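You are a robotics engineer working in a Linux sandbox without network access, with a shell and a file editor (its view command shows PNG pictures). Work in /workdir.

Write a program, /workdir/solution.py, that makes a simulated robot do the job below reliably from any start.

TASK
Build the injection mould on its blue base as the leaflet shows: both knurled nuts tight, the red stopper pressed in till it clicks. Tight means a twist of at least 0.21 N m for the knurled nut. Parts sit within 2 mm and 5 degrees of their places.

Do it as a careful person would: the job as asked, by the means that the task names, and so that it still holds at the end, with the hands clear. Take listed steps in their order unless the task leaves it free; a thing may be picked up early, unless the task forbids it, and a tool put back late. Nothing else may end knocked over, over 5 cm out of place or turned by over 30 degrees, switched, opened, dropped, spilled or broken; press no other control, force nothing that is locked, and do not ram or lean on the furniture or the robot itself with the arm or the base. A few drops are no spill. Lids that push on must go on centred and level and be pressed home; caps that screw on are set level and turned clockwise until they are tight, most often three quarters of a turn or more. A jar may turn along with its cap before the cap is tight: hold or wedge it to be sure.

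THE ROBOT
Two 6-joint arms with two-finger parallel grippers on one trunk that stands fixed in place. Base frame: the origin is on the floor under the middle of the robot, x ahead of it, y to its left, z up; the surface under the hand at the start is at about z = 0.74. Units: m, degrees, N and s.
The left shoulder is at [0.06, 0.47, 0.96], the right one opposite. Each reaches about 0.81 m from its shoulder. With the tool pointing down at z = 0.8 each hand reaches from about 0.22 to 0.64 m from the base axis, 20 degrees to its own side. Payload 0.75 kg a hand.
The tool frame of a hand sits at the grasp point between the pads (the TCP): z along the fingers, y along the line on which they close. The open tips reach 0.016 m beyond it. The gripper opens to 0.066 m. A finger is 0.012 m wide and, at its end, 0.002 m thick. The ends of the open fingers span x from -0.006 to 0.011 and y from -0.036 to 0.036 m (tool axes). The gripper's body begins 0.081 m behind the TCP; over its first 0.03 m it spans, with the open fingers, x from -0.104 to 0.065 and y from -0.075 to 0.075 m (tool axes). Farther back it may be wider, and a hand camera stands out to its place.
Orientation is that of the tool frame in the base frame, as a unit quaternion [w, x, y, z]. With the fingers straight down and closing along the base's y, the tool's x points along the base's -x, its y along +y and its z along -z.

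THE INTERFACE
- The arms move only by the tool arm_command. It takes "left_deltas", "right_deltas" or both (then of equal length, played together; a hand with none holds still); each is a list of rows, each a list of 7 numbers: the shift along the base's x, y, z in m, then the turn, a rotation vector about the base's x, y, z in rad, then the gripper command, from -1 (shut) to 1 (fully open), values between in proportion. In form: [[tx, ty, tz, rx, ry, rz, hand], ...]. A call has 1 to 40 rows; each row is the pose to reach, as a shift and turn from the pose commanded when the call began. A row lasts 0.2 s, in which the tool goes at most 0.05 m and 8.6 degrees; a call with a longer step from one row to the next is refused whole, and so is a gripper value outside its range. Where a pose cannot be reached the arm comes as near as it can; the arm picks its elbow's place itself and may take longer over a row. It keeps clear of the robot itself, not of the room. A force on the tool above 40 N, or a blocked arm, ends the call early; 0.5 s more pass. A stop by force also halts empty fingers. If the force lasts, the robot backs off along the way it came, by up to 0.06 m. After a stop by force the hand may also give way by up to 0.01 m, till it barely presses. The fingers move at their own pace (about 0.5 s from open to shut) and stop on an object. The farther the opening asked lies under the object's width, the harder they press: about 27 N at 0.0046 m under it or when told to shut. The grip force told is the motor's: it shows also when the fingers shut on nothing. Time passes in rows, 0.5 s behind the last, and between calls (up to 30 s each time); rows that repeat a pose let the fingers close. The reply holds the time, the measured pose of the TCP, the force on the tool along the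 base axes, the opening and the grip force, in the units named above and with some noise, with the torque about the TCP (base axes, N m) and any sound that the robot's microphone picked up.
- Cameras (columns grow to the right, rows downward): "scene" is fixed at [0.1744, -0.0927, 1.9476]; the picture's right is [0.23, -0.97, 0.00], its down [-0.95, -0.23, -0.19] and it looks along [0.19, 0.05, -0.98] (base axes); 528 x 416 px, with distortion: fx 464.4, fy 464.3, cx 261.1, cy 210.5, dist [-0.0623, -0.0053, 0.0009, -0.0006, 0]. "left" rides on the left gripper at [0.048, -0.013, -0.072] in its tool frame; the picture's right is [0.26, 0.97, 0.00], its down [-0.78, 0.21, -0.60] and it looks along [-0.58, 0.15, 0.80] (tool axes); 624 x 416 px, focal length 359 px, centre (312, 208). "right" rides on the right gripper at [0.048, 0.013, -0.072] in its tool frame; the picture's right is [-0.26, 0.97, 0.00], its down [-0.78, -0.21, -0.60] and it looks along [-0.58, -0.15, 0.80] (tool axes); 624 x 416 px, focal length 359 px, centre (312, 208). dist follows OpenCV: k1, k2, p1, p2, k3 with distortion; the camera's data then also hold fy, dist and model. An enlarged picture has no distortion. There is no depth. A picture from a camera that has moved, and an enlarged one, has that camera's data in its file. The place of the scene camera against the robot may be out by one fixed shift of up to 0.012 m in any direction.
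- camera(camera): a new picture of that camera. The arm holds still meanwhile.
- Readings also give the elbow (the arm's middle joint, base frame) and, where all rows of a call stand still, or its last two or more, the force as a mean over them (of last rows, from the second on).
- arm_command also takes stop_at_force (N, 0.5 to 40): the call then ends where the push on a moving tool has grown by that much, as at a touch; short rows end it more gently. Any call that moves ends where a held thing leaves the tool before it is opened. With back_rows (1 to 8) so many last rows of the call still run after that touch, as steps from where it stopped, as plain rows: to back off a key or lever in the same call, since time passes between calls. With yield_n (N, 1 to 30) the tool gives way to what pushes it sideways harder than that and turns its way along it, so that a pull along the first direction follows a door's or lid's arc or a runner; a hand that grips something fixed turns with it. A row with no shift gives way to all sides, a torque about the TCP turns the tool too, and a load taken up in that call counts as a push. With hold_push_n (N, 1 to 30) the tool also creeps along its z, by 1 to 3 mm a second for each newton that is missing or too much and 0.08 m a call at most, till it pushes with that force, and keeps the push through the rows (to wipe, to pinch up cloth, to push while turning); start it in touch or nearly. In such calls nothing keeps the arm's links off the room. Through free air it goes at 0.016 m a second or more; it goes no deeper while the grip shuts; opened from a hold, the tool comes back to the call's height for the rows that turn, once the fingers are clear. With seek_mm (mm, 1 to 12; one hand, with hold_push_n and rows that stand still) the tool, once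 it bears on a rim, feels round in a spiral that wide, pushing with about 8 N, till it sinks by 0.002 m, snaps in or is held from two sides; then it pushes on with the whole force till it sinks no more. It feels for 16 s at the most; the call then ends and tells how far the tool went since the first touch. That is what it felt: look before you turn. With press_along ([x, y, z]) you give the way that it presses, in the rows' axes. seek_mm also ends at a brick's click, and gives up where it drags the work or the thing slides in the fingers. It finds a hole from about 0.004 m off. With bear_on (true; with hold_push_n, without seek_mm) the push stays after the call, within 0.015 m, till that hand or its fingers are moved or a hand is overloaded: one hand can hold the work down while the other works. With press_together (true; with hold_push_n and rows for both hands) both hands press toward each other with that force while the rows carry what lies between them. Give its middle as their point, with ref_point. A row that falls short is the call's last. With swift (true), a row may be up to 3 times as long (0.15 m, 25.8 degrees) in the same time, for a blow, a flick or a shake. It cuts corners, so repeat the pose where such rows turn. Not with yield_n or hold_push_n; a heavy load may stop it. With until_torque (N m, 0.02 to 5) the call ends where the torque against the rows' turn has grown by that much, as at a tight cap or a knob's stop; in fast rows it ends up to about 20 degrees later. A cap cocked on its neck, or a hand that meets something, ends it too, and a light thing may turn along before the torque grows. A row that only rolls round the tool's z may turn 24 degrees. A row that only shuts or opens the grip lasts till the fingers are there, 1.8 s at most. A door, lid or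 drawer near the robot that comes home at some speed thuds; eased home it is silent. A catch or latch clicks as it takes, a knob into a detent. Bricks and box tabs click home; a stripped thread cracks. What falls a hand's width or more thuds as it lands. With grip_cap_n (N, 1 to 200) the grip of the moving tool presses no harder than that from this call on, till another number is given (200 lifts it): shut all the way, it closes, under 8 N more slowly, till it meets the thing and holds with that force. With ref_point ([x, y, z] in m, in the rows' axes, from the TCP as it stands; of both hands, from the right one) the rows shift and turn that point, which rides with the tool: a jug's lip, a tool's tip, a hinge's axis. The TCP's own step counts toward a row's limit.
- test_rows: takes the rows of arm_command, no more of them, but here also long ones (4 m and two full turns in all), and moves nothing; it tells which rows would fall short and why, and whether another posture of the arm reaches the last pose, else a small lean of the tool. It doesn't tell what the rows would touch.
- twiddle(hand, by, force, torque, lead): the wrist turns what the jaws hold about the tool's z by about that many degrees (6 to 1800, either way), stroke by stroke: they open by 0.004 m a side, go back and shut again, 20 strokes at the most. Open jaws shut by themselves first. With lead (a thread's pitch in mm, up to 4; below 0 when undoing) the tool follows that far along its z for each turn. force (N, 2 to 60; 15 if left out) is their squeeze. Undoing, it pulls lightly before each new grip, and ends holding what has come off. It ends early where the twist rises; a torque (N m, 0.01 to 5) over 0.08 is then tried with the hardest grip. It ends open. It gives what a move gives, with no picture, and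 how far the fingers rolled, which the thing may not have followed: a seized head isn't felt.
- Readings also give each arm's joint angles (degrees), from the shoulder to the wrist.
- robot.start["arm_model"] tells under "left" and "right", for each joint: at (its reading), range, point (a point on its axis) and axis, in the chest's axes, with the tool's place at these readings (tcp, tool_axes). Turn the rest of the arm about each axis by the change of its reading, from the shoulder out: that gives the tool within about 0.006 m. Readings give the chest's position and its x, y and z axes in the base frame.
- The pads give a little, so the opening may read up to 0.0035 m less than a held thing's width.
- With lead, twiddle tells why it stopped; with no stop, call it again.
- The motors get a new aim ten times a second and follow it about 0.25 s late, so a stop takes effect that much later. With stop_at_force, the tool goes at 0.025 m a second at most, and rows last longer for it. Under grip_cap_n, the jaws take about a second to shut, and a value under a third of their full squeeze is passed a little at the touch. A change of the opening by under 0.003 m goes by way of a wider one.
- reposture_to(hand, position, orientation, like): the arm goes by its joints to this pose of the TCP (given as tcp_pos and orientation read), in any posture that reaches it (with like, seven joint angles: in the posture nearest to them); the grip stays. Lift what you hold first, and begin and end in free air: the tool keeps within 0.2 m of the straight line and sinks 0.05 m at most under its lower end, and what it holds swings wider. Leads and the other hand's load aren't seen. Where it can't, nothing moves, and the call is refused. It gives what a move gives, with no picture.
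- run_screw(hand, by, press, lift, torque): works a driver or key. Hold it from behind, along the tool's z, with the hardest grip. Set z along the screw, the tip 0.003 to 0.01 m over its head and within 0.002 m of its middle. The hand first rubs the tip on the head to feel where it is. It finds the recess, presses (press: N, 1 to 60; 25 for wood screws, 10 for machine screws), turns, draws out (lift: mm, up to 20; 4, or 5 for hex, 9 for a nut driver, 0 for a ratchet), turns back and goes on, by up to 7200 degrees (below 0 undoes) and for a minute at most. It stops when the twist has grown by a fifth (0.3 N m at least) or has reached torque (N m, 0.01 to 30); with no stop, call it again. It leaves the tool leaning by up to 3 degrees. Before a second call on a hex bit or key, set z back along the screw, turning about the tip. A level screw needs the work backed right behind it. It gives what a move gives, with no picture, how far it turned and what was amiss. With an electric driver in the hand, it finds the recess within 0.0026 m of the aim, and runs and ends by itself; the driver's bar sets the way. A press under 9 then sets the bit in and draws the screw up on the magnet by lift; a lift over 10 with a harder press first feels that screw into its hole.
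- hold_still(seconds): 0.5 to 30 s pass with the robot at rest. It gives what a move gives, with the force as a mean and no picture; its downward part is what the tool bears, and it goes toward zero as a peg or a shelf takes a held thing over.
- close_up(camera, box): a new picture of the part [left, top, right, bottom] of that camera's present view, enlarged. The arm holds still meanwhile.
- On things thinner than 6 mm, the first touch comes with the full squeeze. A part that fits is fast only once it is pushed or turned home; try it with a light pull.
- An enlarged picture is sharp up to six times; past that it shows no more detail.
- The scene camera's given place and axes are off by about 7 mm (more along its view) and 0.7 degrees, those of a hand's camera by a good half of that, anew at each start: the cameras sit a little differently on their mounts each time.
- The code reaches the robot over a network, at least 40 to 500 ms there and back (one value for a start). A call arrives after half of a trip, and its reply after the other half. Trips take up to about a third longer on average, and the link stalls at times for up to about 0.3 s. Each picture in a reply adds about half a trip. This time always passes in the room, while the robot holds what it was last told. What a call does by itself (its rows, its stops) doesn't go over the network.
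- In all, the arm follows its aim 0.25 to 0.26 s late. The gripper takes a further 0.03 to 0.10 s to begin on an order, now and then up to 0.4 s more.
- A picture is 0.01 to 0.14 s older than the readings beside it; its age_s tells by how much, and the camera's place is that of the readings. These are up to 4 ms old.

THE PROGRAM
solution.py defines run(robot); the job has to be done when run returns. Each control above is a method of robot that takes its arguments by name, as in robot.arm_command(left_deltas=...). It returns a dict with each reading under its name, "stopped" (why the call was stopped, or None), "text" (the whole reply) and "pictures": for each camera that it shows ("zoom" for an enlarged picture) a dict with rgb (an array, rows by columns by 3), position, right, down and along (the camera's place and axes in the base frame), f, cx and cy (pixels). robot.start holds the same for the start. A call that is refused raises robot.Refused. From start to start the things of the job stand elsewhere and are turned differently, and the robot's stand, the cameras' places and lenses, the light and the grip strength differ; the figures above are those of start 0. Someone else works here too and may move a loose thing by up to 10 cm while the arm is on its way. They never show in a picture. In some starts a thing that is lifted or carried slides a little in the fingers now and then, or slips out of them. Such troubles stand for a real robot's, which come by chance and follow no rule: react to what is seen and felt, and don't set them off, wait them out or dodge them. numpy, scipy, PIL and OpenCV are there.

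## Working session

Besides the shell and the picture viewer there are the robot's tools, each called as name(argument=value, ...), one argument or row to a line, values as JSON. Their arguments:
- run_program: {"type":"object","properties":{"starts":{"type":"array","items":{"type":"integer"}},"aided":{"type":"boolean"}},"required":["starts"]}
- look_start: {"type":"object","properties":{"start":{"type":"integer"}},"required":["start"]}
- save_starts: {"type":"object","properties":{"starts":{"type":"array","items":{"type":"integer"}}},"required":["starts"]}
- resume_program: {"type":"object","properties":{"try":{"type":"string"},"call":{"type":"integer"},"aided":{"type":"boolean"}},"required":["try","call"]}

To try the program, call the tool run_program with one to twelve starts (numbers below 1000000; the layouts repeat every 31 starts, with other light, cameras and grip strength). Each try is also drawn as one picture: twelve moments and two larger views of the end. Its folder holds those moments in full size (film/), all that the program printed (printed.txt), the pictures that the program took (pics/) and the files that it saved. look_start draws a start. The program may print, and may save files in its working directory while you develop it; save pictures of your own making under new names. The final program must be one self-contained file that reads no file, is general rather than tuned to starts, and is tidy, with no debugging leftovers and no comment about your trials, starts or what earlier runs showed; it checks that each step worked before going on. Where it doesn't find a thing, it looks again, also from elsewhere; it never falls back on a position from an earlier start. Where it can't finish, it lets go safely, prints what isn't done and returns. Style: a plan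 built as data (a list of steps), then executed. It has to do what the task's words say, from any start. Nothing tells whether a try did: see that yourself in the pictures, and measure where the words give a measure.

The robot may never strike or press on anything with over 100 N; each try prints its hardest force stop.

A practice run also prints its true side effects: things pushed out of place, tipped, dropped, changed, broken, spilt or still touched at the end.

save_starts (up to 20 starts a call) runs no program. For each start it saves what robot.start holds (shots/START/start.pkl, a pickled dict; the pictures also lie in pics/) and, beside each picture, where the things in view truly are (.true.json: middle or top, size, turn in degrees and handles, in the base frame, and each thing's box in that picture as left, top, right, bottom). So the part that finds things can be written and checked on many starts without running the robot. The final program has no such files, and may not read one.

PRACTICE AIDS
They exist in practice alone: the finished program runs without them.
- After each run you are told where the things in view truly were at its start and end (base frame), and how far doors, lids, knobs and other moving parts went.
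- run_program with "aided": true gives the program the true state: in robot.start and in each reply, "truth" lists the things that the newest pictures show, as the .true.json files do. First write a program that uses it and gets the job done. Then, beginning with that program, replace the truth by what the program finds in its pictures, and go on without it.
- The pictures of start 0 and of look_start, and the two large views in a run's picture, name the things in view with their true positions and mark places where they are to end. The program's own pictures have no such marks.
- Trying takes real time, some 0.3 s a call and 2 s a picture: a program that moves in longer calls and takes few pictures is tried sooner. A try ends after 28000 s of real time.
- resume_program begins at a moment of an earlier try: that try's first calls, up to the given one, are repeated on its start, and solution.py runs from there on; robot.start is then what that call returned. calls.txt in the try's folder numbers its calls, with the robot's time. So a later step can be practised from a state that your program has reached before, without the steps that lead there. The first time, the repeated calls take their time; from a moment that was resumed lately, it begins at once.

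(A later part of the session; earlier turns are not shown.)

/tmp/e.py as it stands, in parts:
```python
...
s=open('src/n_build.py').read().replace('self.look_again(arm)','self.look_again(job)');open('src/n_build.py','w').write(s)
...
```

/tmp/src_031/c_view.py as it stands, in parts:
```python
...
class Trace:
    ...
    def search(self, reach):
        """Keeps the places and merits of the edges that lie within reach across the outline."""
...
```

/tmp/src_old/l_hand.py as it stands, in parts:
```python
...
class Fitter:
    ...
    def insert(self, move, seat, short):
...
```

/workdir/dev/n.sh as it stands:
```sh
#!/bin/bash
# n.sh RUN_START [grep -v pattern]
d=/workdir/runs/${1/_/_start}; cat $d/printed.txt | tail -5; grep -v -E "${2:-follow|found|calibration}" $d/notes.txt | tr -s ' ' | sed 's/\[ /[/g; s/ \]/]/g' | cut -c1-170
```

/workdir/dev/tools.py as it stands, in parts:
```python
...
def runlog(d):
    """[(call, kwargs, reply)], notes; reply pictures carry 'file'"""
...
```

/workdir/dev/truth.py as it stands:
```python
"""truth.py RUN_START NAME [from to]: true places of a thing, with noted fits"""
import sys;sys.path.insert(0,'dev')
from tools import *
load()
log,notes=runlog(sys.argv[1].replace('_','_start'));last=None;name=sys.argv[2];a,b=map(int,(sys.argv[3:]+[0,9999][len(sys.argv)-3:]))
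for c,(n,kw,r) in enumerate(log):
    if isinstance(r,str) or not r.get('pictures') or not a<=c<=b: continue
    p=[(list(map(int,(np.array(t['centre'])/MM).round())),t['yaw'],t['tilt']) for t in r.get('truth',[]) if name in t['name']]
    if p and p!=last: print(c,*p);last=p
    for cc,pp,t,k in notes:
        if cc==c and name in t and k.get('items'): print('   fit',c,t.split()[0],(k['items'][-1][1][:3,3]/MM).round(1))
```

```bash
cd /workdir && export OMP_NUM_THREADS=1; dev/n.sh 031_102 "follow|calibration|settled| roll " | awk '/STEP screw the first knurled nut tight 4/{p=1} p' | sed -n 12,60p; python3 dev/truth.py 031_102 "knurled nut" 660 1100 | head -30; cat dev/v.py | head -20
```

```text
1252.5 c683 p156 sunk 119 [-0.65 -1.11 117.28] OK
1470.7 c793 p156 TROUBLE Trouble('the nut does not get tight')
1470.7 c793 p156 STEP screw the first knurled nut tight 5
1477.6 c796 p157 confirm knurled nut 0.45 [-0.5 -0.37 1.05 -0.16 -0.26 -0.07]
1477.6 c797 p158 mould 0.58 242.81 [-0.22 -0.95 -0.6 -0.14 -0.45 0.07]
1483.8 c801 p158 gripped knurled nut 26.60 of 27.80 23.50
1483.8 c802 p159 grip knurled nut 0.59 [0.92 -0.17 -0.33 0.51 0.41 -0.]
1699.5 c914 p159 TROUBLE Trouble('the nut does not get tight')
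1699.5 c914 p159 STEP screw the first knurled nut tight 6
1706.5 c917 p160 confirm knurled nut 0.46 [-0.48 0.4 0.41 -0.17 -0.4 0.04]
1706.5 c918 p161 mould 0.57 282.07 [0.29 0.16 -1.78 -0.33 0.22 -0.02]
1712.5 c922 p161 gripped knurled nut 26.90 of 27.80 22.50
1712.5 c923 p162 grip knurled nut 0.61 [-0.42 -0.16 0.02 0.21 0.28 -0.]
1927.6 c1033 p162 TROUBLE Trouble('the nut does not get tight')
1927.6 c1033 p162 STEP screw the first knurled nut tight 7
1934.7 c1036 p163 confirm knurled nut 0.47 [-0.43 0.41 0.71 -0.22 -0.1 -0.01]
1934.7 c1037 p164 mould 0.59 276.71 [-0.45 -0.24 -0.5 -0.07 -0.31 0.03]
1940.8 c1041 p164 gripped knurled nut 25.90 of 27.80 22.90
1940.8 c1042 p165 grip knurled nut 0.60 [0.14 -0.15 -0.29 0.75 -0.04 0.]
2159.6 c1154 p165 TROUBLE Trouble('the nut does not get tight')
2159.6 c1154 p165 STEP screw the first knurled nut tight 8
2166.5 c1157 p166 confirm knurled nut 0.48 [0.31 0.58 0.12 -0.19 -0.17 0.]
2166.5 c1158 p167 mould 0.54 270.71 [0.19 0.34 -2.02 -0.37 0.25 0.08]
2172.3 c1162 p167 gripped knurled nut 26.20 of 27.80 22.70
2172.3 c1163 p168 grip knurled nut 0.61 [-0.32 -0.3 -0.07 0.48 0.08 0.]
2385.7 c1271 p168 TROUBLE Trouble('the nut does not get tight')
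2385.7 c1271 p168 STEP screw the first knurled nut tight 9
2392.6 c1274 p169 confirm knurled nut 0.45 [-0.63 -0.4 1.06 -0.29 -0.18 -0.01]
2392.6 c1275 p170 mould 0.57 272.62 [-0.08 -0.38 -0.78 -0.36 -0.39 -0.13]
2398.4 c1279 p170 gripped knurled nut 26.60 of 27.80 22.80
2398.4 c1280 p171 grip knurled nut 0.62 [0.11 -0.18 -0.78 0.25 0.08 0.]
2608.5 c1387 p171 TROUBLE Trouble('the nut does not get tight')
2608.5 c1387 p171 STEP screw the first knurled nut tight 10
2615.5 c1390 p172 confirm knurled nut 0.45 [-0.29 -0.32 -0.06 -0.28 -0.02 -0.]
2615.5 c1391 p173 mould 0.58 282.13 [-0.1 0.05 -0.9 -0.27 -0.35 -0.03]
2621.9 c1395 p173 gripped knurled nut 25.90 of 27.80 22.40
2621.9 c1396 p174 grip knurled nut 0.62 [-0.7 -0.26 -0.07 0.26 0.05 0.]
2837.5 c1507 p174 TROUBLE Trouble('the nut does not get tight')
2837.5 c1507 p174 STEP screw the first knurled nut tight 11
2844.4 c1510 p175 confirm knurled nut 0.47 [0.43 0.15 -0.01 -0.27 -0.11 0.]
2844.4 c1511 p176 mould 0.56 244.44 [-0.15 -0.17 -1.07 -0.29 -0.49 -0.04]
2850.4 c1515 p176 gripped knurled nut 26.20 of 27.80 23.10
2850.4 c1516 p177 grip knurled nut 0.64 [-0.65 -0.32 -0.29 0.64 -0.16 0.]
3059.8 c1623 p177 TROUBLE Trouble('the nut does not get tight')
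3059.8 c1623 p177 STEP screw the first knurled nut tight 12
3066.8 c1626 p178 confirm knurled nut 0.49 [-0.31 -0.35 0.51 -0.19 -0.48 -0.03]
3066.8 c1627 p179 mould 0.57 282.49 [0.18 0.18 -1.97 -0.36 0.22 0.09]
3073.1 c1631 p179 gripped knurled nut 25.90 of 27.80 23.10
3073.1 c1632 p180 grip knurled nut 0.62 [-1.19 -0.32 0.06 0.43 0.35 -0.]
   fit 664 confirm [ 421.  -274.5  754.5]
   fit 666 confirm [ 422.5 -274.2  753.5]
   fit 672 grip [396.4 -62.  895.6]
   fit 677 grip [396.8 -58.1 878.3]
   fit 796 confirm [396.2 -59.  855. ]
   fit 802 grip [396.2 -59.7 854.9]
   fit 917 confirm [395.2 -59.5 855.7]
   fit 923 grip [395.8 -59.5 855.2]
   fit 1036 confirm [396.1 -59.2 855.1]
   fit 1042 grip [396.2 -59.9 855.1]
"""v.py RUN PIC[:zoom].. : noted pictures with their fitted outlines; zoom>0 crops about the last item"""
import sys;sys.path.insert(0,'dev')
from tools import *
load();K={k.name:k for k in KINDS}
ims=[]
for a in sys.argv[1:]:
    if '_' in a: log,notes=runlog(a.replace('_','_start'));P=[p for c,kw,r in log[1:] if not isinstance(r,str) for p in r['pictures'].values()];continue
    raw=a.endswith('r');a=a.rstrip('r');n,z=(a.split(':')+[0])[:2];n=int(n);z=float(z)
    N=[kw for c,p,t,kw in notes if p==n and 'view' in kw];v=View(rgb(P[n-1]),N[-1]['view'] if N else np.eye(4));sc=(z or 1)*624/v.size[0]
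    items=[(K[k].shape,f) for kw in N for k,f in kw['items']]
    im=draw(v,[],sc)
    for k,(sh,T) in enumerate([] if raw else items):
        for p in (Trace(v,sh,T,[i for j,i in enumerate(items) if j!=k and not(i[0] is sh and norm(i[1][:3,3]-T[:3,3])<.012)]).pixels+.5)*sc-.5: cv2.circle(im,(int(p[0]*16),int(p[1]*16)),10,[(255,0,255),(0,255,255),(255,255,0)][k%3],-1,cv2.LINE_AA,4)
    if z: im=cv2.getRectSubPix(im,(624,416),tuple((v.pixels(items[-1][1][:3,3]) if items else v.centre)*sc))
    im=cv2.resize(im,(624,416));cv2.putText(im,str(n),(3,18),0,.6,(255,255,0),2);ims.append(im)
show(ims,3 if len(ims)!=4 else 2,1 if len(ims)<5 else .85)
```

```bash
cd /workdir && for s in 93 94 97; do dev/n.sh 031_$s "follow|calibration|settled" | awk '/STEP screw the first knurled/{p=1} /STEP put the sprue/{p=0} p' | grep -E "STEP|sunk|roll -?160|TROUBLE|grip" | cut -c1-140; done
```

```text
 822.5 c461 p109 STEP screw the first knurled nut tight 1
 837.1 c468 p110 gripped knurled nut 26.20 of 27.80 32.10
 844.1 c470 p111 grip knurled nut 0.58 [0.16 0.77 -0.13 0.1 -0.11 0.]
 848.9 c473 p112 sunk 119 [-0.01 0.53 119.7] OK
 853.4 c476 p112 roll -160 at -159.2 [-0.04, 0.06, -0.1] [2.3, 3.6, 0.0] w 38.1 [338.06 -58.93 878.38] None 
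 860.5 c480 p112 roll 160 at 159.3 [-0.05, 0.13, 0.06] [0.6, 2.1, 2.3] w 26.0 [337.32 -57.34 868.76] None 
 864.8 c482 p112 roll -160 at -159.2 [-0.04, 0.0, -0.04] [-0.5, -0.1, 0.0] w 37.8 [336.75 -58.08 868.46] None 
 870.2 c485 p112 roll 160 at 158.8 [0.07, 0.08, 0.06] [2.4, 1.1, -0.6] w 25.7 [336.91 -57.59 867.63] None 
 874.5 c487 p112 roll -160 at -159.2 [-0.02, 0.0, -0.01] [-2.3, -2.7, -1.1] w 37.8 [336.18 -59.1 868.4] None 
 882.3 c491 p112 roll 160 at 159.6 [0.07, -0.04, 0.09] [2.1, 3.0, -0.7] w 26.0 [336.92 -57.18 871.11] None 
 886.6 c493 p112 roll -160 at -159.2 [0.05, -0.01, -0.06] [1.3, 1.8, -2.2] w 38.1 [335.5 -58.39 871.86] None 
 893.3 c497 p112 roll 160 at 159.2 [0.08, 0.09, 0.03] [-0.6, -1.2, 2.0] w 26.6 [337.19 -58.68 868.01] None 
 897.8 c499 p112 roll -160 at -159.4 [0.08, 0.02, -0.07] [-0.5, 0.5, -0.2] w 37.6 [337.56 -58.28 867.77] None 
 904.4 c503 p112 roll 160 at 159.3 [-0.06, 0.27, 0.07] [1.7, 3.8, -0.7] w 26.8 [337.05 -58.37 867.72] None 
 909.1 c505 p112 roll -160 at -159.6 [0.02, -0.02, -0.06] [-1.0, -1.7, -0.9] w 37.8 [337.29 -58.35 869.2] None 
 915.4 c508 p112 roll 160 at 159.1 [0.01, 0.09, 0.08] [2.5, 2.1, -0.3] w 27.1 [337.16 -58.38 868.57] None 
 919.8 c510 p112 roll -160 at -159.1 [0.08, -0.05, -0.04] [-1.1, 0.0, -0.3] w 38.1 [337.53 -57.95 868.92] None 
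 926.5 c514 p112 roll 160 at 125.2 [0.01, 0.09, -0.38] [-0.4, 0.4, 0.0] w 26.0 [336.97 -56.96 868.55] stopped in row 14 (right hand): the to
 938.2 c525 p113 STEP screw the second knurled nut tight 1
 953.8 c532 p114 gripped knurled nut 26.80 of 27.80 31.60
 959.0 c534 p115 grip knurled nut 0.69 [-1.28 0.66 1.52 0.89 0.24 0.75]
 965.6 c539 p116 STEP screw the second knurled nut tight 2
 983.3 c547 p117 gripped knurled nut 27.10 of 27.80 31.60
 988.3 c549 p118 grip knurled nut 0.62 [0.33 -0.36 -0.95 -0.4 -0.16 -0.]
 992.8 c552 p119 sunk 119 [-0.31 0.8 118.39] OK
 997.8 c555 p119 roll -160 at -159.4 [0.01, -0.02, -0.06] [0.5, -0.7, 1.3] w 38.1 [335.17 61.38 875.2] None 
1006.1 c558 p119 roll 160 at 159.4 [-0.12, 0.1, 0.1] [2.1, -1.0, -0.9] w 26.0 [335.25 61.26 868.4] None 
1010.5 c560 p119 roll -160 at -159.4 [-0.04, -0.04, -0.04] [2.2, -2.8, -0.5] w 37.8 [334.31 61.03 868.31] None 
1016.0 c563 p119 roll 160 at 159.2 [-0.03, 0.06, 0.06] [-1.3, 0.8, 2.1] w 25.7 [335.92 60.98 867.72] None 
1020.5 c565 p119 roll -160 at -159.7 [0.0, 0.0, -0.04] [-0.9, 0.8, 0.1] w 37.8 [337.24 61.76 867.49] None 
1027.2 c568 p119 roll 160 at 159.4 [0.15, -0.01, 0.03] [2.9, -4.4, 0.7] w 26.2 [336.09 60.7 869.34] None 
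1031.5 c570 p119 roll -160 at -159.6 [0.0, 0.04, -0.03] [1.0, -0.5, -1.1] w 38.1 [335.56 62.34 870.99] None 
1040.6 c576 p119 roll 160 at 159.1 [-0.05, 0.03, 0.11] [1.5, -0.4, -1.0] w 26.6 [335.32 61.48 867.77] None 
1045.3 c578 p119 roll -160 at -159.2 [0.05, 0.0, -0.03] [2.1, -2.5, -0.9] w 37.6 [336.09 61.58 870.15] None 
1050.8 c581 p119 roll 160 at 159.2 [0.19, 0.12, 0.09] [0.7, -3.1, 1.0] w 26.8 [336.02 61.07 869.2] None 
1055.1 c583 p119 roll -160 at -159.2 [0.0, -0.08, -0.04] [0.4, -2.5, -0.3] w 37.8 [335.9 60.76 869.18] None 
1062.0 c586 p119 roll 160 at 159.1 [-0.33, -0.02, 0.06] [-0.5, 1.7, 0.9] w 27.1 [335.82 60.97 868.92] None 
1066.3 c588 p119 roll -160 at -159.4 [-0.05, -0.02, -0.03] [-0.7, 0.7, -1.2] w 38.1 [334.45 61. 869.23] None 
1073.3 c591 p119 roll 160 at 110.3 [0.01, -0.01, -0.32] [-0.4, 0.3, -0.5] w 26.0 [337.8 61.65 868.71] stopped in row 14 (left hand): the tor
 819.8 c403 p95 STEP screw the first knurled nut tight 1
 831.5 c409 p96 gripped knurled nut 27.00 of 27.80 23.00
 837.3 c411 p97 grip knurled nut 0.58 [0.97 0.44 0.99 0.16 0.26 -0.]
 842.7 c414 p98 sunk 119 [1.58 3.14 124.38] BLOCKED
 844.6 c416 p99 grip knurled nut 0.64 [0.61 -0. -0.81 0.47 15.79 -0.03]
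 849.8 c417 p99 TROUBLE Trouble('the knurled nut has turned in the fingers')
 854.2 c419 p100 grip knurled nut 0.69 [-0.06 -0.02 0.08 -0.05 -0.04 0.01]
 863.3 c425 p101 STEP screw the first knurled nut tight 2
 873.0 c431 p102 gripped knurled nut 27.00 of 27.80 23.20
 878.1 c433 p103 grip knurled nut 0.62 [0.9 0.42 -0.02 -0.04 0.3 -0.]
 883.7 c436 p104 sunk 119 [-0.11 -0.91 118.16] OK
 889.1 c439 p104 roll -160 at -159.4 [0.01, -0.06, -0.05] [-3.6, -4.3, 0.6] w 38.1 [340.87 -48.61 873.24] None 
 895.3 c442 p104 roll 160 at 159.3 [0.0, -0.05, 0.09] [2.4, 2.3, -2.3] w 25.9 [341.89 -49.74 869.15] None 
 900.0 c444 p104 roll -160 at -159.5 [0.03, -0.01, -0.01] [-0.4, -0.5, -1.6] w 37.8 [339.84 -50.38 870.09] None 
 907.4 c448 p104 roll 160 at 159.1 [-0.01, -0.01, 0.05] [1.5, 1.4, -1.5] w 25.9 [341.85 -49.89 868.81] None 
 912.1 c450 p104 roll -160 at -159.2 [-0.04, 0.02, -0.03] [1.6, 2.9, -1.3] w 38.1 [342.32 -48.67 871.3] None 
 918.0 c453 p104 roll 160 at 159.3 [0.03, 0.09, 0.06] [0.9, -0.6, 1.4] w 26.2 [342.2 -48.62 868.56] None 
 922.6 c455 p104 roll -160 at -159.4 [-0.04, 0.04, -0.02] [-1.9, -2.2, 0.4] w 38.3 [341.41 -48.38 868.06] None 
 930.1 c459 p104 roll 160 at 159.4 [0.02, 0.12, 0.08] [2.6, 0.7, -3.4] w 27.0 [342.1 -48.94 869.89] None 
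 935.0 c461 p104 roll -160 at -159.4 [0.03, -0.01, 0.0] [0.9, 0.7, -1.3] w 37.8 [340.85 -48.38 872.3] None 
 940.9 c464 p104 roll 160 at 159.1 [-0.01, 0.1, 0.1] [0.8, 0.4, 3.4] w 27.0 [342.21 -48.83 869.5] None 
 945.8 c466 p104 roll -160 at -159.7 [-0.05, -0.01, 0.0] [-0.7, -2.9, 1.0] w 38.1 [341.94 -49.96 868.02] None 
 956.2 c472 p104 roll 160 at 159.2 [-0.05, -0.09, 0.08] [3.3, 3.9, -0.1] w 27.0 [341.95 -49.82 868.46] None 
 960.9 c474 p104 roll -160 at -159.3 [0.03, -0.07, -0.04] [0.4, -0.2, -1.9] w 38.1 [340.48 -50.37 870.22] None 
 966.7 c477 p104 roll 160 at 111.8 [0.32, -0.38, -0.36] [-1.6, 3.1, -1.0] w 24.3 [337.12 -42.31 868.75] stopped in row 14 (right hand): the 
 985.3 c494 p105 STEP screw the second knurled nut tight 1
 997.8 c500 p106 gripped knurled nut 26.70 of 27.80 22.70
1005.0 c502 p107 grip knurled nut 0.67 [-0.11 0.46 1.36 -0.02 0.6 -0.01]
1012.6 c507 p108 STEP screw the second knurled nut tight 2
1032.4 c515 p109 gripped knurled nut 25.90 of 27.80 23.00
1037.1 c517 p110 grip knurled nut 0.61 [1.13 -0.22 -1.01 -0.17 -0.56 -0.]
1042.6 c520 p111 sunk 119 [-1.34 -0.19 118.45] OK
1048.0 c523 p111 roll -160 at -159.0 [0.07, 0.01, -0.08] [0.7, -2.4, 1.2] w 38.1 [341.8 66.42 870.91] None 
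1056.7 c528 p111 roll 160 at 159.2 [-0.02, 0.02, 0.06] [0.6, -2.0, -0.1] w 27.0 [339.95 67.92 864.8] None 
1061.5 c530 p111 roll -160 at -159.7 [-0.02, -0.01, -0.06] [2.3, -2.1, -1.3] w 37.8 [340.58 68.67 865.1] None 
1070.6 c533 p111 roll 160 at 159.1 [-0.04, 0.01, 0.12] [0.5, -1.4, 1.3] w 27.0 [339.15 68.17 864.33] None 
1075.5 c535 p111 roll -160 at -159.2 [-0.03, -0.03, -0.03] [-2.3, 1.4, -0.9] w 37.8 [339.89 68.81 864.94] None 
1081.5 c538 p111 roll 160 at 159.7 [-0.12, 0.0, 0.09] [0.3, -1.7, -2.6] w 25.9 [340.63 67.46 867.68] None 
1086.2 c540 p111 roll -160 at -159.1 [-0.03, -0.04, -0.03] [-0.4, 0.1, -1.8] w 38.1 [341.98 68.72 868.34] None 
1092.3 c543 p111 roll 160 at 159.1 [0.16, 0.09, 0.09] [-0.4, 1.7, 3.3] w 25.9 [340.47 67.76 864.83] None 
1097.0 c545 p111 roll -160 at -159.3 [0.02, -0.02, -0.07] [-1.3, 1.2, 0.4] w 38.1 [340.74 67.29 864.74] None 
1104.3 c549 p111 roll 160 at 159.0 [0.11, 0.01, 0.07] [0.2, -2.4, -2.2] w 26.2 [340.25 67.6 865.44] None 
1108.9 c551 p111 roll -160 at -159.3 [-0.03, 0.03, -0.02] [0.7, -2.9, -1.3] w 38.1 [341.26 67.74 866.99] None 
1115.0 c554 p111 roll 160 at 159.6 [-0.08, -0.07, 0.09] [0.1, -0.9, 0.4] w 26.7 [339.74 67.94 866.03] None 
1120.0 c556 p111 roll -160 at -159.5 [0.03, 0.09, -0.04] [1.9, -3.7, -0.4] w 37.8 [340.06 68.29 866.2] None 
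1126.0 c559 p111 roll 160 at 133.0 [0.1, 0.01, -0.13] [3.6, -3.1, 1.1] w 26.2 [344.36 67.17 865.48] stopped in row 14 (left hand): the torqu
1024.4 c536 p135 STEP screw the first knurled nut tight 1
1036.1 c542 p136 gripped knurled nut 25.80 of 27.80 33.00
1041.2 c544 p137 grip knurled nut 0.62 [-1.05 -0.1 -0.63 0.31 0.23 -0.]
1046.7 c547 p138 sunk 119 [0.82 -0.2 118.04] OK
1051.6 c550 p138 roll -160 at -160.1 [0.01, -0.06, -0.03] [-1.0, -1.0, -0.6] w 38.0 [392.84 -174.47 874.26] None 
1058.3 c553 p138 roll 160 at 159.1 [-0.11, -0.2, 0.09] [3.2, 0.8, 2.3] w 25.8 [394.73 -175.68 865.4] None 
1062.7 c555 p138 roll -160 at -159.4 [0.06, -0.03, -0.11] [2.6, 1.5, 1.9] w 37.6 [391.81 -176.55 863.93] None 
1068.5 c558 p138 roll 160 at 159.1 [-0.13, -0.11, 0.11] [0.0, 0.2, -0.4] w 25.8 [393.96 -176.82 867.34] None 
1072.9 c560 p138 roll -160 at -159.4 [0.0, -0.02, -0.02] [1.8, 1.6, -0.4] w 38.0 [394.3 -175.95 868.72] None 
1079.6 c564 p138 roll 160 at 159.2 [0.16, -0.04, 0.05] [-0.1, -1.1, 5.2] w 25.8 [394.53 -176.81 866.46] None 
1084.3 c566 p138 roll -160 at -159.4 [0.01, -0.05, -0.05] [-1.1, -0.4, 0.2] w 38.0 [393.79 -176.09 865.84] None 
1093.0 c570 p138 roll 160 at 159.0 [-0.17, -0.19, 0.11] [2.2, 1.2, -0.5] w 25.8 [394.17 -176.72 867.8] None 
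1097.4 c572 p138 roll -160 at -159.5 [0.05, -0.02, -0.04] [1.9, 2.7, -1.1] w 38.0 [391.83 -173.73 868.54] None 
1104.3 c576 p138 roll 160 at 158.9 [-0.18, -0.22, 0.12] [2.1, 3.2, 0.0] w 25.8 [393.45 -177.41 866.4] None 
1108.7 c578 p138 roll -160 at -159.4 [0.02, -0.03, -0.07] [0.6, 0.7, -1.9] w 38.0 [392.94 -176.72 868.24] None 
1115.5 c582 p138 roll 160 at 159.3 [-0.07, -0.13, 0.09] [3.3, 1.8, 2.2] w 25.8 [393.77 -176.73 866.92] None 
1120.2 c584 p138 roll -160 at -159.3 [0.04, 0.0, -0.03] [1.3, 1.7, 0.3] w 38.0 [393.63 -176.05 867.14] None 
1127.3 c588 p138 roll 160 at 67.3 [-0.09, 0.04, -0.46] [0.6, 1.1, -1.5] w 25.8 [396.48 -176.18 865.22] stopped in row 12 (right hand): the t
1142.7 c604 p139 STEP screw the second knurled nut tight 1
1156.1 c611 p140 gripped knurled nut 27.00 of 27.80 33.10
1162.6 c613 p141 grip knurled nut 0.60 [0.94 -0. -2.8 0.66 3.25 -0.04]
1168.1 c616 p142 sunk 119 [-0.21 -0.37 118.37] OK
1173.0 c619 p142 roll -160 at -159.3 [-0.03, 0.02, -0.01] [-1.1, -0.9, 0.2] w 37.6 [417.49 -61.73 869.84] None 
1182.4 c624 p142 roll 160 at 159.0 [-0.01, -0.24, 0.08] [-0.3, -0.6, -0.7] w 25.8 [417.17 -62.92 865.48] None 
1186.8 c626 p142 roll -160 at -159.1 [0.01, 0.05, -0.04] [4.3, 3.6, -0.7] w 37.6 [416.35 -62.7 865.87] None 
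1192.1 c629 p142 roll 160 at 159.2 [-0.12, -0.13, 0.07] [2.9, 2.1, -1.1] w 25.8 [417.03 -62.8 865.32] None 
1196.5 c631 p142 roll -160 at -159.0 [-0.05, 0.03, -0.03] [2.9, 3.3, -0.7] w 37.6 [416.89 -62.8 865.41] None 
1202.3 c634 p142 roll 160 at 159.1 [-0.03, -0.11, 0.08] [-0.8, -1.6, 0.6] w 25.8 [416.73 -62.87 865.06] None 
1206.6 c636 p142 roll -160 at -159.2 [0.07, -0.01, -0.04] [-0.6, -0.9, -0.2] w 37.6 [416. -62.72 865.87] None 
1214.4 c639 p142 roll 160 at 159.3 [-0.01, -0.18, 0.08] [-0.5, 2.2, -0.2] w 25.8 [417.02 -62.7 865.58] None 
1218.8 c641 p142 roll -160 at -159.3 [-0.02, 0.04, -0.02] [2.4, 3.4, 0.4] w 37.6 [417.97 -62.91 865.65] None 
1226.0 c644 p142 roll 160 at 159.3 [-0.04, -0.04, 0.09] [1.1, -0.3, 0.3] w 25.8 [416.76 -63.22 865.14] None 
1230.7 c646 p142 roll -160 at -159.3 [0.0, 0.02, -0.06] [2.5, 1.9, -0.8] w 37.6 [415.77 -62.26 865.23] None 
1239.4 c651 p142 roll 160 at 159.3 [-0.06, -0.14, 0.06] [2.0, 3.5, 0.2] w 25.8 [416.89 -62.58 866.36] None 
1243.9 c653 p142 roll -160 at -159.7 [0.02, -0.03, -0.04] [2.3, 3.2, -0.3] w 37.6 [416.66 -62.67 866.43] None 
1248.9 c656 p142 roll 160 at 81.3 [-0.06, 0.1, -0.26] [-0.1, 4.0, 3.2] w 26.2 [413.3 -58.66 865.4] stopped in row 13 (right hand): the torqu
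```

```bash
cd /workdir && export OMP_NUM_THREADS=1; cat > /tmp/q.py <<'E'
import sys;sys.path.insert(0,'dev')
from tools import *
log,notes=runlog('031_start102')
for i,(c,kw,r) in enumerate(log):
    if isinstance(r,str): continue
    h=[l for l in r.get('text','').splitlines() if l.startswith('heard')]
    if h and i>600: print(i,h)
    if 600<i<930:
      for t in r.get('truth') or []:
        if t['name']=='knurled nut' and r['pictures']: print(i,{k:v for k,v in t.items() if k not in('box','name')})
for i in range(683,700): 
    r=log[i][2];print(i,log[i][0],r.get('right_tcp_pos'),r.get('right_ft_force'),r.get('right_grip_width'))
# all runs: nut tilts seen
for d in sorted(os.listdir('runs')):
    if d[:3]<'021' or not os.path.exists(f'runs/{d}/log.pkl'): continue
    log,notes=runlog(d);s=set()
    for c,kw,r in log:
        if isinstance(r,str): continue
        for t in r.get('truth') or []:
            if t['name']=='knurled nut' and (t.get('tilt') or 0)>20: s.add((round(t['tilt'],-1),round(t['centre'][2],2)))
    f=[t for c,p,t,kw in notes if t.startswith('found knurled nut') and int(t.split('tilt')[1].split()[0])>20]
    if s or f: print(d,s,f)
E
python3 /tmp/q.py; grep -h "found knurled nut" runs/0[23]*/notes.txt | grep -v "tilt [0-9] " | head -20; python3 dev/v.py 031_102 152:3r 157:3r 159r 141:3r
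```

```text
683 arm_command [0.3945, -0.0511, 0.8739] [-1.2, -1.6, 0.7] 0.0262
684 arm_command [0.3945, -0.0507, 0.8719] [2.5, 4.1, -1.6] 0.0262
685 arm_command [0.3945, -0.0502, 0.873] [2.7, 3.2, -0.7] 0.0381
686 arm_command [0.3945, -0.0499, 0.8736] [3.9, 5.2, -1.7] 0.0381
687 arm_command [0.3933, -0.0529, 0.8664] [-3.7, -5.1, -0.6] 0.0381
688 arm_command [0.3933, -0.0527, 0.8664] [-4.0, -5.4, 0.1] 0.0269
689 arm_command [0.3937, -0.0515, 0.8659] [-0.2, 0.1, 3.1] 0.0269
690 arm_command [0.3949, -0.0512, 0.8661] [0.5, -0.1, 0.6] 0.0381
691 arm_command [0.3949, -0.0512, 0.8646] [1.6, 1.6, 1.4] 0.0381
692 arm_command [0.3938, -0.0523, 0.8664] [3.0, 3.6, -0.8] 0.0381
693 arm_command [0.3934, -0.0519, 0.8666] [4.3, 5.6, 0.7] 0.0269
694 arm_command [0.3932, -0.0528, 0.8683] [0.7, 1.4, 0.2] 0.0269
695 arm_command [0.3931, -0.0531, 0.8685] [1.7, 1.2, -1.4] 0.0381
696 arm_command [0.3935, -0.0535, 0.8696] [0.2, 0.4, -1.7] 0.0381
697 arm_command [0.3925, -0.0508, 0.8671] [0.6, -1.1, 1.8] 0.0381
698 arm_command [0.3934, -0.052, 0.8659] [0.6, 1.0, 0.1] 0.0381
699 arm_command [0.3934, -0.0522, 0.8658] [-0.8, -0.6, -0.1] 0.0259
029_start42 set() ['found knurled nut [ 304.8  -400.73  749.89] tilt 22 0.72']
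031_start102 set() ['found knurled nut [ 563.78 -119.99  753.46] tilt 89 0.52']
  77.0 c40 p18 found knurled nut [ 267.17 -210.23  752.81] tilt 29 0.57
  75.8 c40 p18 found knurled nut [ 551.99 -549.73  750.87] tilt 21 0.55
  65.2 c40 p18 found knurled nut [ 266.83 -209.85  752.84] tilt 29 0.60
  69.2 c40 p18 found knurled nut [ 311.38 -248.76  751.44] tilt 28 0.53
  74.3 c40 p18 found knurled nut [ 706.43 -239.37  752.09] tilt 28 0.57
  66.0 c40 p18 found knurled nut [ 665.   -328.82  750.64] tilt 20 0.54
  67.2 c40 p18 found knurled nut [ 365.63 -340.47  751.33] tilt 14 0.49
  75.5 c40 p18 found knurled nut [ 365.64 -196.83  753.51] tilt 33 0.48
 839.7 c435 p103 found knurled nut [ 304.8  -400.73  749.89] tilt 22 0.72
  70.6 c40 p18 found knurled nut [ 658.21 -287.35  752.09] tilt 25 0.54
1162.2 c633 p144 found knurled nut [ 563.78 -119.99  753.46] tilt 89 0.52
  79.1 c40 p18 found knurled nut [ 662.53 -305.22  750.9 ] tilt 20 0.58
  65.2 c40 p18 found knurled nut [ 311.21 -249.3   751.8 ] tilt 29 0.55
  83.6 c40 p18 found knurled nut [ 266.99 -210.11  752.74] tilt 29 0.57
  66.7 c40 p18 found knurled nut [ 551.82 -550.28  750.54] tilt 20 0.48
```

View /tmp/m.png

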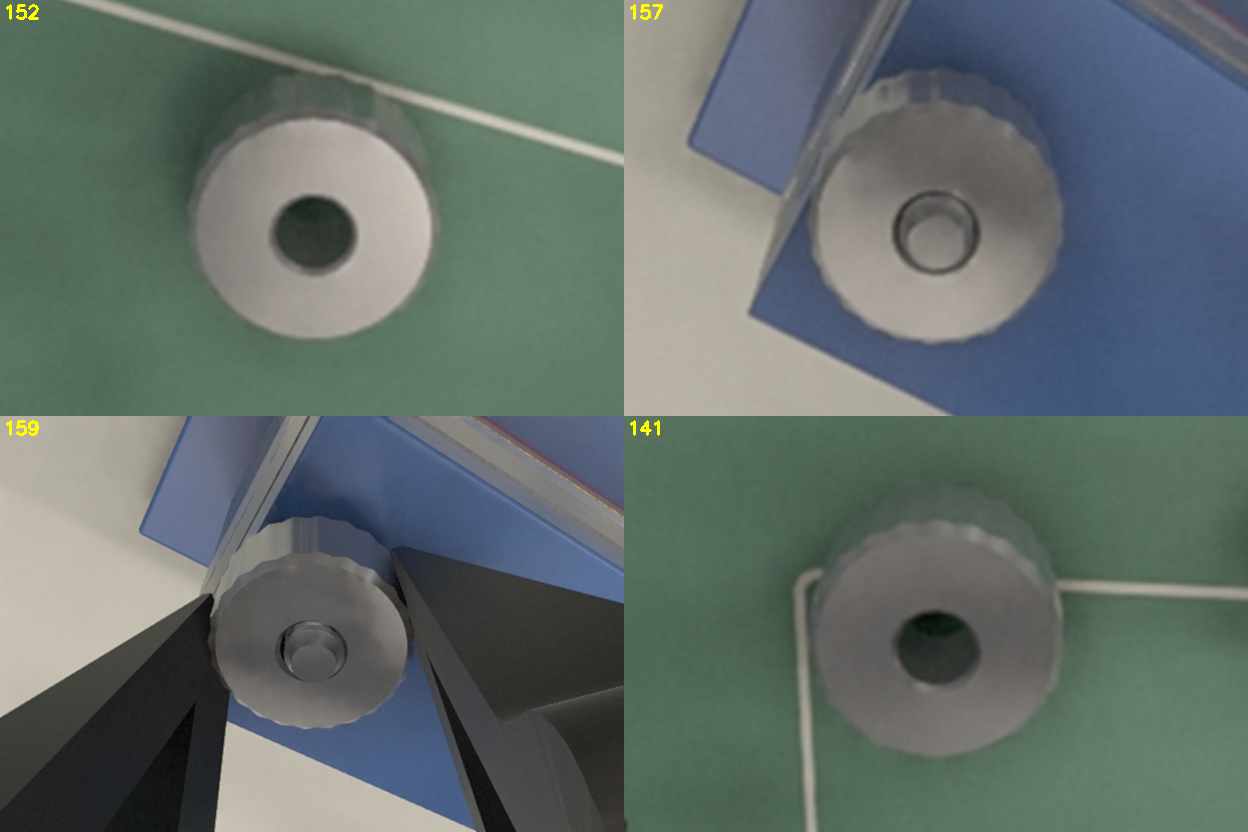

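```bash
cd /workdir && export OMP_NUM_THREADS=1; echo strokes; for d in runs/02[4-9]_* runs/03*; do awk '/STEP/{if(n)printf "%d+%d ",n,m;n=0;m=0} /roll -160 /{n++} /roll -60 /{m++}' $d/notes.txt 2>/dev/null; done | tr ' ' '\n' | sort | uniq -c | tr '\n' ';'; echo; echo times; for d in runs/02[6-9]_* runs/03*; do tail -1 $d/notes.txt | awk '{printf "%d ",$1}'; done; echo; echo low seated; grep -H "seated" runs/02[89]*/notes.txt runs/03*/notes.txt | tr -s ' ' | awk '{for(i=1;i<=NF;i++) if($i ~ /^0\.[0-9][0-9]$/){if($i<0.47) print; break}}' | sed 's/runs.//; s/.notes.txt//' | cut -c1-110; echo; dev/n.sh 031_97 "follow|calibration|settled|found" | awk '/STEP put the first spacer/{p=1} /STEP put the ejector/{p=0} p' | head -70
```

```text
strokes
     16 20+0;     72 7+0;      4 8+0;
times
1486 1358 1259 2188 1971 1308 1467 1285 2405 1203 1132 1322 1428 1180 1417 1346 1173 5986 1135 1208 1156 1344 1194 1531 1317 5114 1313 1364 1235 1296 1296 1342 1417 1134 1183 1242 1348 
low seated
029_start60: 521.9 c244 p65 seated ejector pin 0.29 [ 1.16 0.87 8.03 2. -1.61 -0. ]
029_start60: 523.9 c246 p66 seated ejector pin 0.22 [ 0.92 1.23 7.62 2.06 -1.14 0. ]
029_start60: 561.5 c256 p71 seated ejector pin 0.25 [-0.1 0.76 -0.59 -1.97 -0.6 -0. ]
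029_start60: 563.5 c258 p72 seated ejector pin 0.15 [ 0.22 1.02 8.33 2.56 -0.5 0. ]
030_start36: 702.5 c195 p46 seated return spring 0.00 [0. 0. 0. 0. 0. 0.]

 150.8 c73 p24 STEP put the first spacer block on its pillar 1
 150.8 c73 p24 route spacer block [0, 1] 5.06 right lean 30 59 slack 34 276 roll -7 -157 tip [3.46 0. 9.4] checked 2 2
 163.8 c77 p25 confirm spacer block 0.64 [-0.75 -0.49 -0.15 -0.32 -0.03 0.34]
 170.1 c81 p25 gripped spacer block 55.90 of 55.90 32.90
 170.1 c81 p25 vantage 4.64 3.38 [0. 100. 0. 0.]
 176.4 c83 p26 grip spacer block 0.81 [-0.17 -0.12 0.36 -0.01 -0.69 0.06]
 176.4 c84 p27 matched mould 0.33 5.25 [-12.93 5.88 1.13 0.09 -0.27 -29.86]
 176.4 c84 p27 mould 0.00 0.00 [0.4 0.2 -3.16 0. 0. 0.]
 183.7 c87 p27 sunk 119 [-0.57 -0.1 118.92] OK
 187.6 c89 p27 sunk 100 [1.7 -0.34 101.43] OK
 193.0 c91 p27 sunk 20 [3.27 -0.61 23.03] OK
 194.6 c92 p27 sunk 15 [3.78 0.05 19.76] OK
 197.4 c95 p28 mould 0.60 62.59 [3.79 1.74 0.42 -0.17 -0.03 -0.21]
 197.4 c95 p28 seated spacer block 0.71 [-1.31 0.25 -0.22 -0.48 -1.13 -0.25]
 197.4 c95 p28 TRUE spacer block [-57.27 0.75] [18. 61.] 180 180.00
 197.4 c95 p28 STEP put the second spacer block on its pillar 1
 197.4 c95 p28 route spacer block [0, 1] 4.66 left lean 30 29 slack 49 33 roll -66 67 tip [2. 0. -2.06] checked 2 2
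 207.3 c98 p29 confirm spacer block 0.77 [-1.78 -1.74 0.56 -0.24 0.93 -0.26]
 215.2 c103 p29 gripped spacer block 55.90 of 55.90 33.10
 215.2 c103 p29 vantage 1.39 1.35 [0. 75. 0. 0.]
 220.7 c105 p30 grip spacer block 0.74 [0.33 -0.05 -0.39 -0.13 -0. -0.12]
 220.7 c106 p31 matched mould 0.04 2.81 [4.64 -11.78 -0.42 0.17 -0.02 -28.65]
 220.7 c106 p31 mould 0.43 19.24 [-6.64 0.89 0.43 0.01 -0.09 0.33]
 226.9 c108 p31 sunk 119 [0.84 -2.83 125.96] BLOCKED
 228.4 c110 p32 grip spacer block 0.73 [0.02 -0.01 0. -0.1 -0.01 0.]
 228.4 c111 p33 mould 0.47 11.49 [-0.37 0.04 -0.05 0. 0.01 0.01]
 231.6 c112 p33 sunk 119 [0.1 -1.52 125.84] BLOCKED
 236.2 c114 p33 sunk 119 [-0.41 -0.39 125.89] BLOCKED
 240.7 c116 p33 sunk 119 [-0.06 -0.97 125.99] BLOCKED
 242.4 c118 p34 grip spacer block 0.71 [0.02 -0. -0.07 0.03 -0.05 0.05]
 242.4 c119 p35 mould 0.31 9.59 [0.23 -0.27 0.08 -0.01 -0.08 0.19]
 245.9 c120 p35 sunk 119 [-0.96 -1.99 125.8] BLOCKED
 250.9 c122 p35 sunk 119 [0.73 -3. 126.06] BLOCKED
 255.1 c124 p35 sunk 119 [0.22 -2.57 125.84] BLOCKED
 256.9 c126 p36 grip spacer block 0.72 [0.01 0.01 0.05 0.11 0.05 -0.03]
 256.9 c127 p37 mould 0.51 11.80 [-0.05 -0.01 -0.02 0. 0.02 -0.04]
 259.8 c128 p37 sunk 119 [0.15 -2.62 125.62] BLOCKED
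 264.6 c130 p37 sunk 119 [2.48 -2.27 130.74] BLOCKED
 269.4 c132 p37 sunk 119 [-0.97 -2.13 130.41] BLOCKED
 271.2 c134 p38 grip spacer block 0.73 [3.4 0. 3.99 -0.03 -3.85 0.01]
 271.2 c135 p39 mould 0.46 6.30 [0.22 -0.06 0.04 -0. -0.02 0.02]
 274.7 c136 p39 sunk 119 [2.5 -4.1 125.57] BLOCKED
 279.0 c138 p39 sunk 119 [0.12 -0.1 125.93] BLOCKED
 283.2 c140 p39 sunk 119 [-0.97 -2.31 125.82] BLOCKED
 284.8 c142 p40 grip spacer block 0.74 [0.01 -0.01 -0.01 0.05 -0.03 0.02]
 284.8 c143 p41 mould 0.55 9.64 [-0.02 0.03 -0.01 0. -0.02 0.02]
 284.8 c143 p41 TROUBLE Trouble('the spacer block does not go in')
 290.0 c145 p42 grip spacer block 0.74 [0.06 0.03 0.09 -0.17 0.19 -0.08]
 297.8 c151 p43 confirm spacer block 0.80 [1.38 -1.78 -0.54 -0.01 0.36 -0.23]
 297.8 c151 p43 STEP put the second spacer block on its pillar 2
 297.8 c151 p43 route spacer block [0, 1] 4.49 left lean 24 25 slack 93 28 roll -13 60 tip [2.75 0. 4.51] checked 2 2
 299.6 c153 p44 confirm spacer block 0.81 [0.05 0.18 -0.17 -0.14 0.12 -0.25]
 307.5 c158 p44 gripped spacer block 55.90 of 55.90 32.90
 307.5 c158 p44 vantage 1.33 1.19 [50. 86.6 0. 0.]
 312.2 c160 p45 grip spacer block 0.75 [-0.24 -0.04 -0.16 -0.22 -0.41 -0.35]
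 312.2 c161 p46 mould 0.69 35.54 [-0.64 -6.28 -0. -0.04 -0.04 -0.05]
 319.8 c164 p46 sunk 119 [-0.88 0.54 121.44] OK
 324.2 c166 p46 sunk 100 [-0.79 -0.76 100.2] OK
 329.6 c168 p46 sunk 20 [-0.86 -1.03 20.91] OK
 331.1 c169 p46 sunk 15 [-0.68 -1.52 17.88] OK
 334.1 c172 p47 mould 0.65 168.87 [-0.54 -0.76 -0.62 -0.17 0.19 -0.13]
 334.1 c172 p47 seated spacer block 0.80 [0.03 -0.13 0.26 0.19 -0.31 -0.39]
 334.1 c172 p47 TRUE spacer block [58.05 0.27] [18. 61.] 0 180.00
 334.1 c172 p47 TRUE spacer block [-57.26 0.9] [18. 61.] 180 180.00
```

```bash
cd /workdir && export OMP_NUM_THREADS=1; grep -h "TRUE" runs/031*/notes.txt | tr -s ' ' | sed 's/\[ /[/g; s/ \]/]/g' | python3 -c "
import sys,re,collections
D=collections.defaultdict(list)
for l in sys.stdin:
    m=re.search(r'TRUE (.*?) \[(.*?)\] \[(.*?)\] (\S+) (\S+)',l);x,y=map(float,m[2].split());z=tuple(map(float,m[3].split()))
    dx=min(abs(abs(x)-k) for k in (0,17,34,58));D[m[1]].append((round((dx*dx+y*y)**.5,1),z,float(m[4])))
for k,v in D.items(): print(k,len(v),sorted(a[0] for a in v)[-4:],collections.Counter(a[1] for a in v),max(a[2] for a in v))
"; (python3 dev/mock.py -f 0.05 14 2>&1 | grep -v -E "vantage|HIT" | awk '/first return spring on its guide pin 1/{p=1} p' | head -30 | cut -c1-140) & (python3 dev/mock.py -f 0.05 16 2>&1 | grep -v -E "vantage|HIT|roll |settled" | awk '/first knurled nut tight 1/{p=1} p' | head -36 | cut -c1-140 > /tmp/c.txt); wait; cat /tmp/c.txt
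```

```text
spacer block 36 [1.8, 1.9, 2.0, 2.3] Counter({(18.0, 61.0): 36}) 180.0
ejector plate 12 [1.0, 1.0, 1.4, 1.4] Counter({(18.0, 28.0): 12}) 0.0
ejector pin 36 [1.5, 1.6, 1.6, 1.7] Counter({(24.0, 87.0): 36}) 0.0
retainer plate 12 [1.0, 1.0, 1.4, 1.4] Counter({(28.0, 37.0): 12}) 0.0
return spring 36 [1.2, 1.3, 1.3, 1.4] Counter({(37.0, 60.0): 36}) 180.0
core plate 12 [1.0, 1.0, 1.0, 1.4] Counter({(61.0, 77.0): 12}) 0.0
core insert 36 [1.3, 1.3, 1.3, 1.5] Counter({(69.0, 87.0): 36}) 180.0
cavity plate 12 [1.0, 1.0, 1.4, 1.4] Counter({(77.0, 97.0): 12}) 0.0
guide bush 35 [1.4, 1.4, 1.4, 1.5] Counter({(77.0, 108.0): 35}) 180.0
top plate 12 [1.0, 1.0, 1.4, 1.4] Counter({(97.0, 109.0): 12}) 0.0
sprue bush 4 [0.0, 0.0, 1.0, 1.0] Counter({(91.0, 123.0): 4}) 0.0
locating ring 1 [1.4] Counter({(109.0, 119.0): 1}) 0.0
318 STEP put the first return spring on its guide pin 1
318   route return spring [0, 1] 4.36 left lean 5 4 slack 160 78 roll 5 31 tip [0.35 0.   1.22] checked 3 4
324   confirm return spring 0.97 [0. 0. 0. 0. 0. 0.]
328    settled 1.0 [-0.03  0.01 -0.02  0.19  0.35  0.03]
331   gripped return spring 13.6 of 13.6 0
338   grip return spring 0.97 [-0. -0.  0.  0. -0.  0.]
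338   mould 0.7 100 [0. 0. 0. 0. 0. 0.]
343    sunk 54 [-0.03  0.04 53.99] OK
345    sunk 34.8 [-0.01  0.03 34.79] OK
349 matched mould 0.0 100 [  0.   0.   0.   0.   0. -30.]
349   mould 0.0 100 [0. 0. 0. 0. 0. 0.]
Trouble: the mould is not where it was
349 TROUBLE Trouble('the mould is not where it was')
357 matched mould 0.7 100 [  0.   0.   0.   0.   0. -30.]
357 STEP put the first return spring on its guide pin 2
357   route return spring [0, 3] 6.94 left lean 0 0 slack 90 75 roll -6 57 tip [0.  0.  5.7] checked 4 4
361   confirm return spring 0.97 [0. 0. 0. 0. 0. 0.]
364    settled 1.0 [-0.03  0.01 -0.01 -0.    0.01  0.01]
368   gripped return spring 13.6 of 13.6 0
375   grip return spring 0.97 [ 0.  0.  0.  0. -0.  0.]
376   mould 0.7 100 [0. 0. 0. 0. 0. 0.]
381    sunk 54 [-0.01  0.03 53.99] OK
383    sunk 43.8 [-0.02  0.03 43.79] OK
387   mould 0.7 100 [0. 0. 0. 0. 0. 0.]
387   seated return spring 0.7 [0. 0. 0. 0. 0. 0.]
387 STEP put the second return spring on its guide pin 1
387   drag 0 1000.0
Trouble: the return spring cannot be grasped where it lies
387 TROUBLE Trouble('the return spring cannot be grasped where it lies')
399 found return spring [342.15  10.66 788.5 ] tilt 0 0.7
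962 STEP screw the first knurled nut tight 1
968   confirm knurled nut 0.7 [0. 0. 0. 0. 0. 0.]
975   gripped knurled nut 27.8 of 27.8 0
982   grip knurled nut 0.7 [ 0.  0. -0. -0. -0.  0.]
983   mould 0.7 100 [0. 0. 0. 0. 0. 0.]
988    sunk 119 [ -0.03  -0.05 119.17] OK
1016   mould 0.7 100 [0. 0. 0. 0. 0. 0.]
1016   seated knurled nut 0.7 [0. 0. 0. 0. 0. 0.]
1016 STEP screw the second knurled nut tight 1
1022   confirm knurled nut 0.7 [0. 0. 0. 0. 0. 0.]
1029   gripped knurled nut 27.8 of 27.8 0
1035   grip knurled nut 0.7 [ 0. -0. -0. -0.  0.  0.]
1045   confirm knurled nut 0.7 [0. 0. 0. 0. 0. 0.]
1045 STEP screw the second knurled nut tight 2
1059   confirm knurled nut 0.7 [0. 0. 0. 0. 0. 0.]
1065   gripped knurled nut 27.8 of 27.8 0
1072   grip knurled nut 0.7 [0. 0. 0. 0. 0. 0.]
1082   confirm knurled nut 0.7 [0. 0. 0. 0. 0. 0.]
1082 STEP screw the second knurled nut tight 3
1085   confirm knurled nut 0.7 [0. 0. 0. 0. 0. 0.]
1092   gripped knurled nut 27.8 of 27.8 0
1098   grip knurled nut 0.7 [ 0.  0.  0. -0. -0. -0.]
1098 matched mould 0.0 100 [  0.   0.   0.   0.   0. -30.]
1098   mould 0.0 100 [0. 0. 0. 0. 0. 0.]
Trouble: the mould is not where it was
1098 TROUBLE Trouble('the mould is not where it was')
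1104   grip knurled nut 0.7 [ 0.  0.  0. -0.  0.  0.]
1113   confirm knurled nut 0.7 [0. 0. 0. 0. 0. 0.]
1119 matched mould 0.7 100 [  0.   0.   0.   0.   0. -30.]
1119 STEP screw the second knurled nut tight 4
1119   drag 0 1000.0
Trouble: the knurled nut cannot be grasped where it lies
1119 TROUBLE Trouble('the knurled nut cannot be grasped where it lies')
1128 found knurled nut [435. 295. 755.] tilt 0 0.4
1132   confirm knurled nut 0.7 [0. 0. 0. 0. 0. 0.]
1132 STEP screw the second knurled nut tight 5
```

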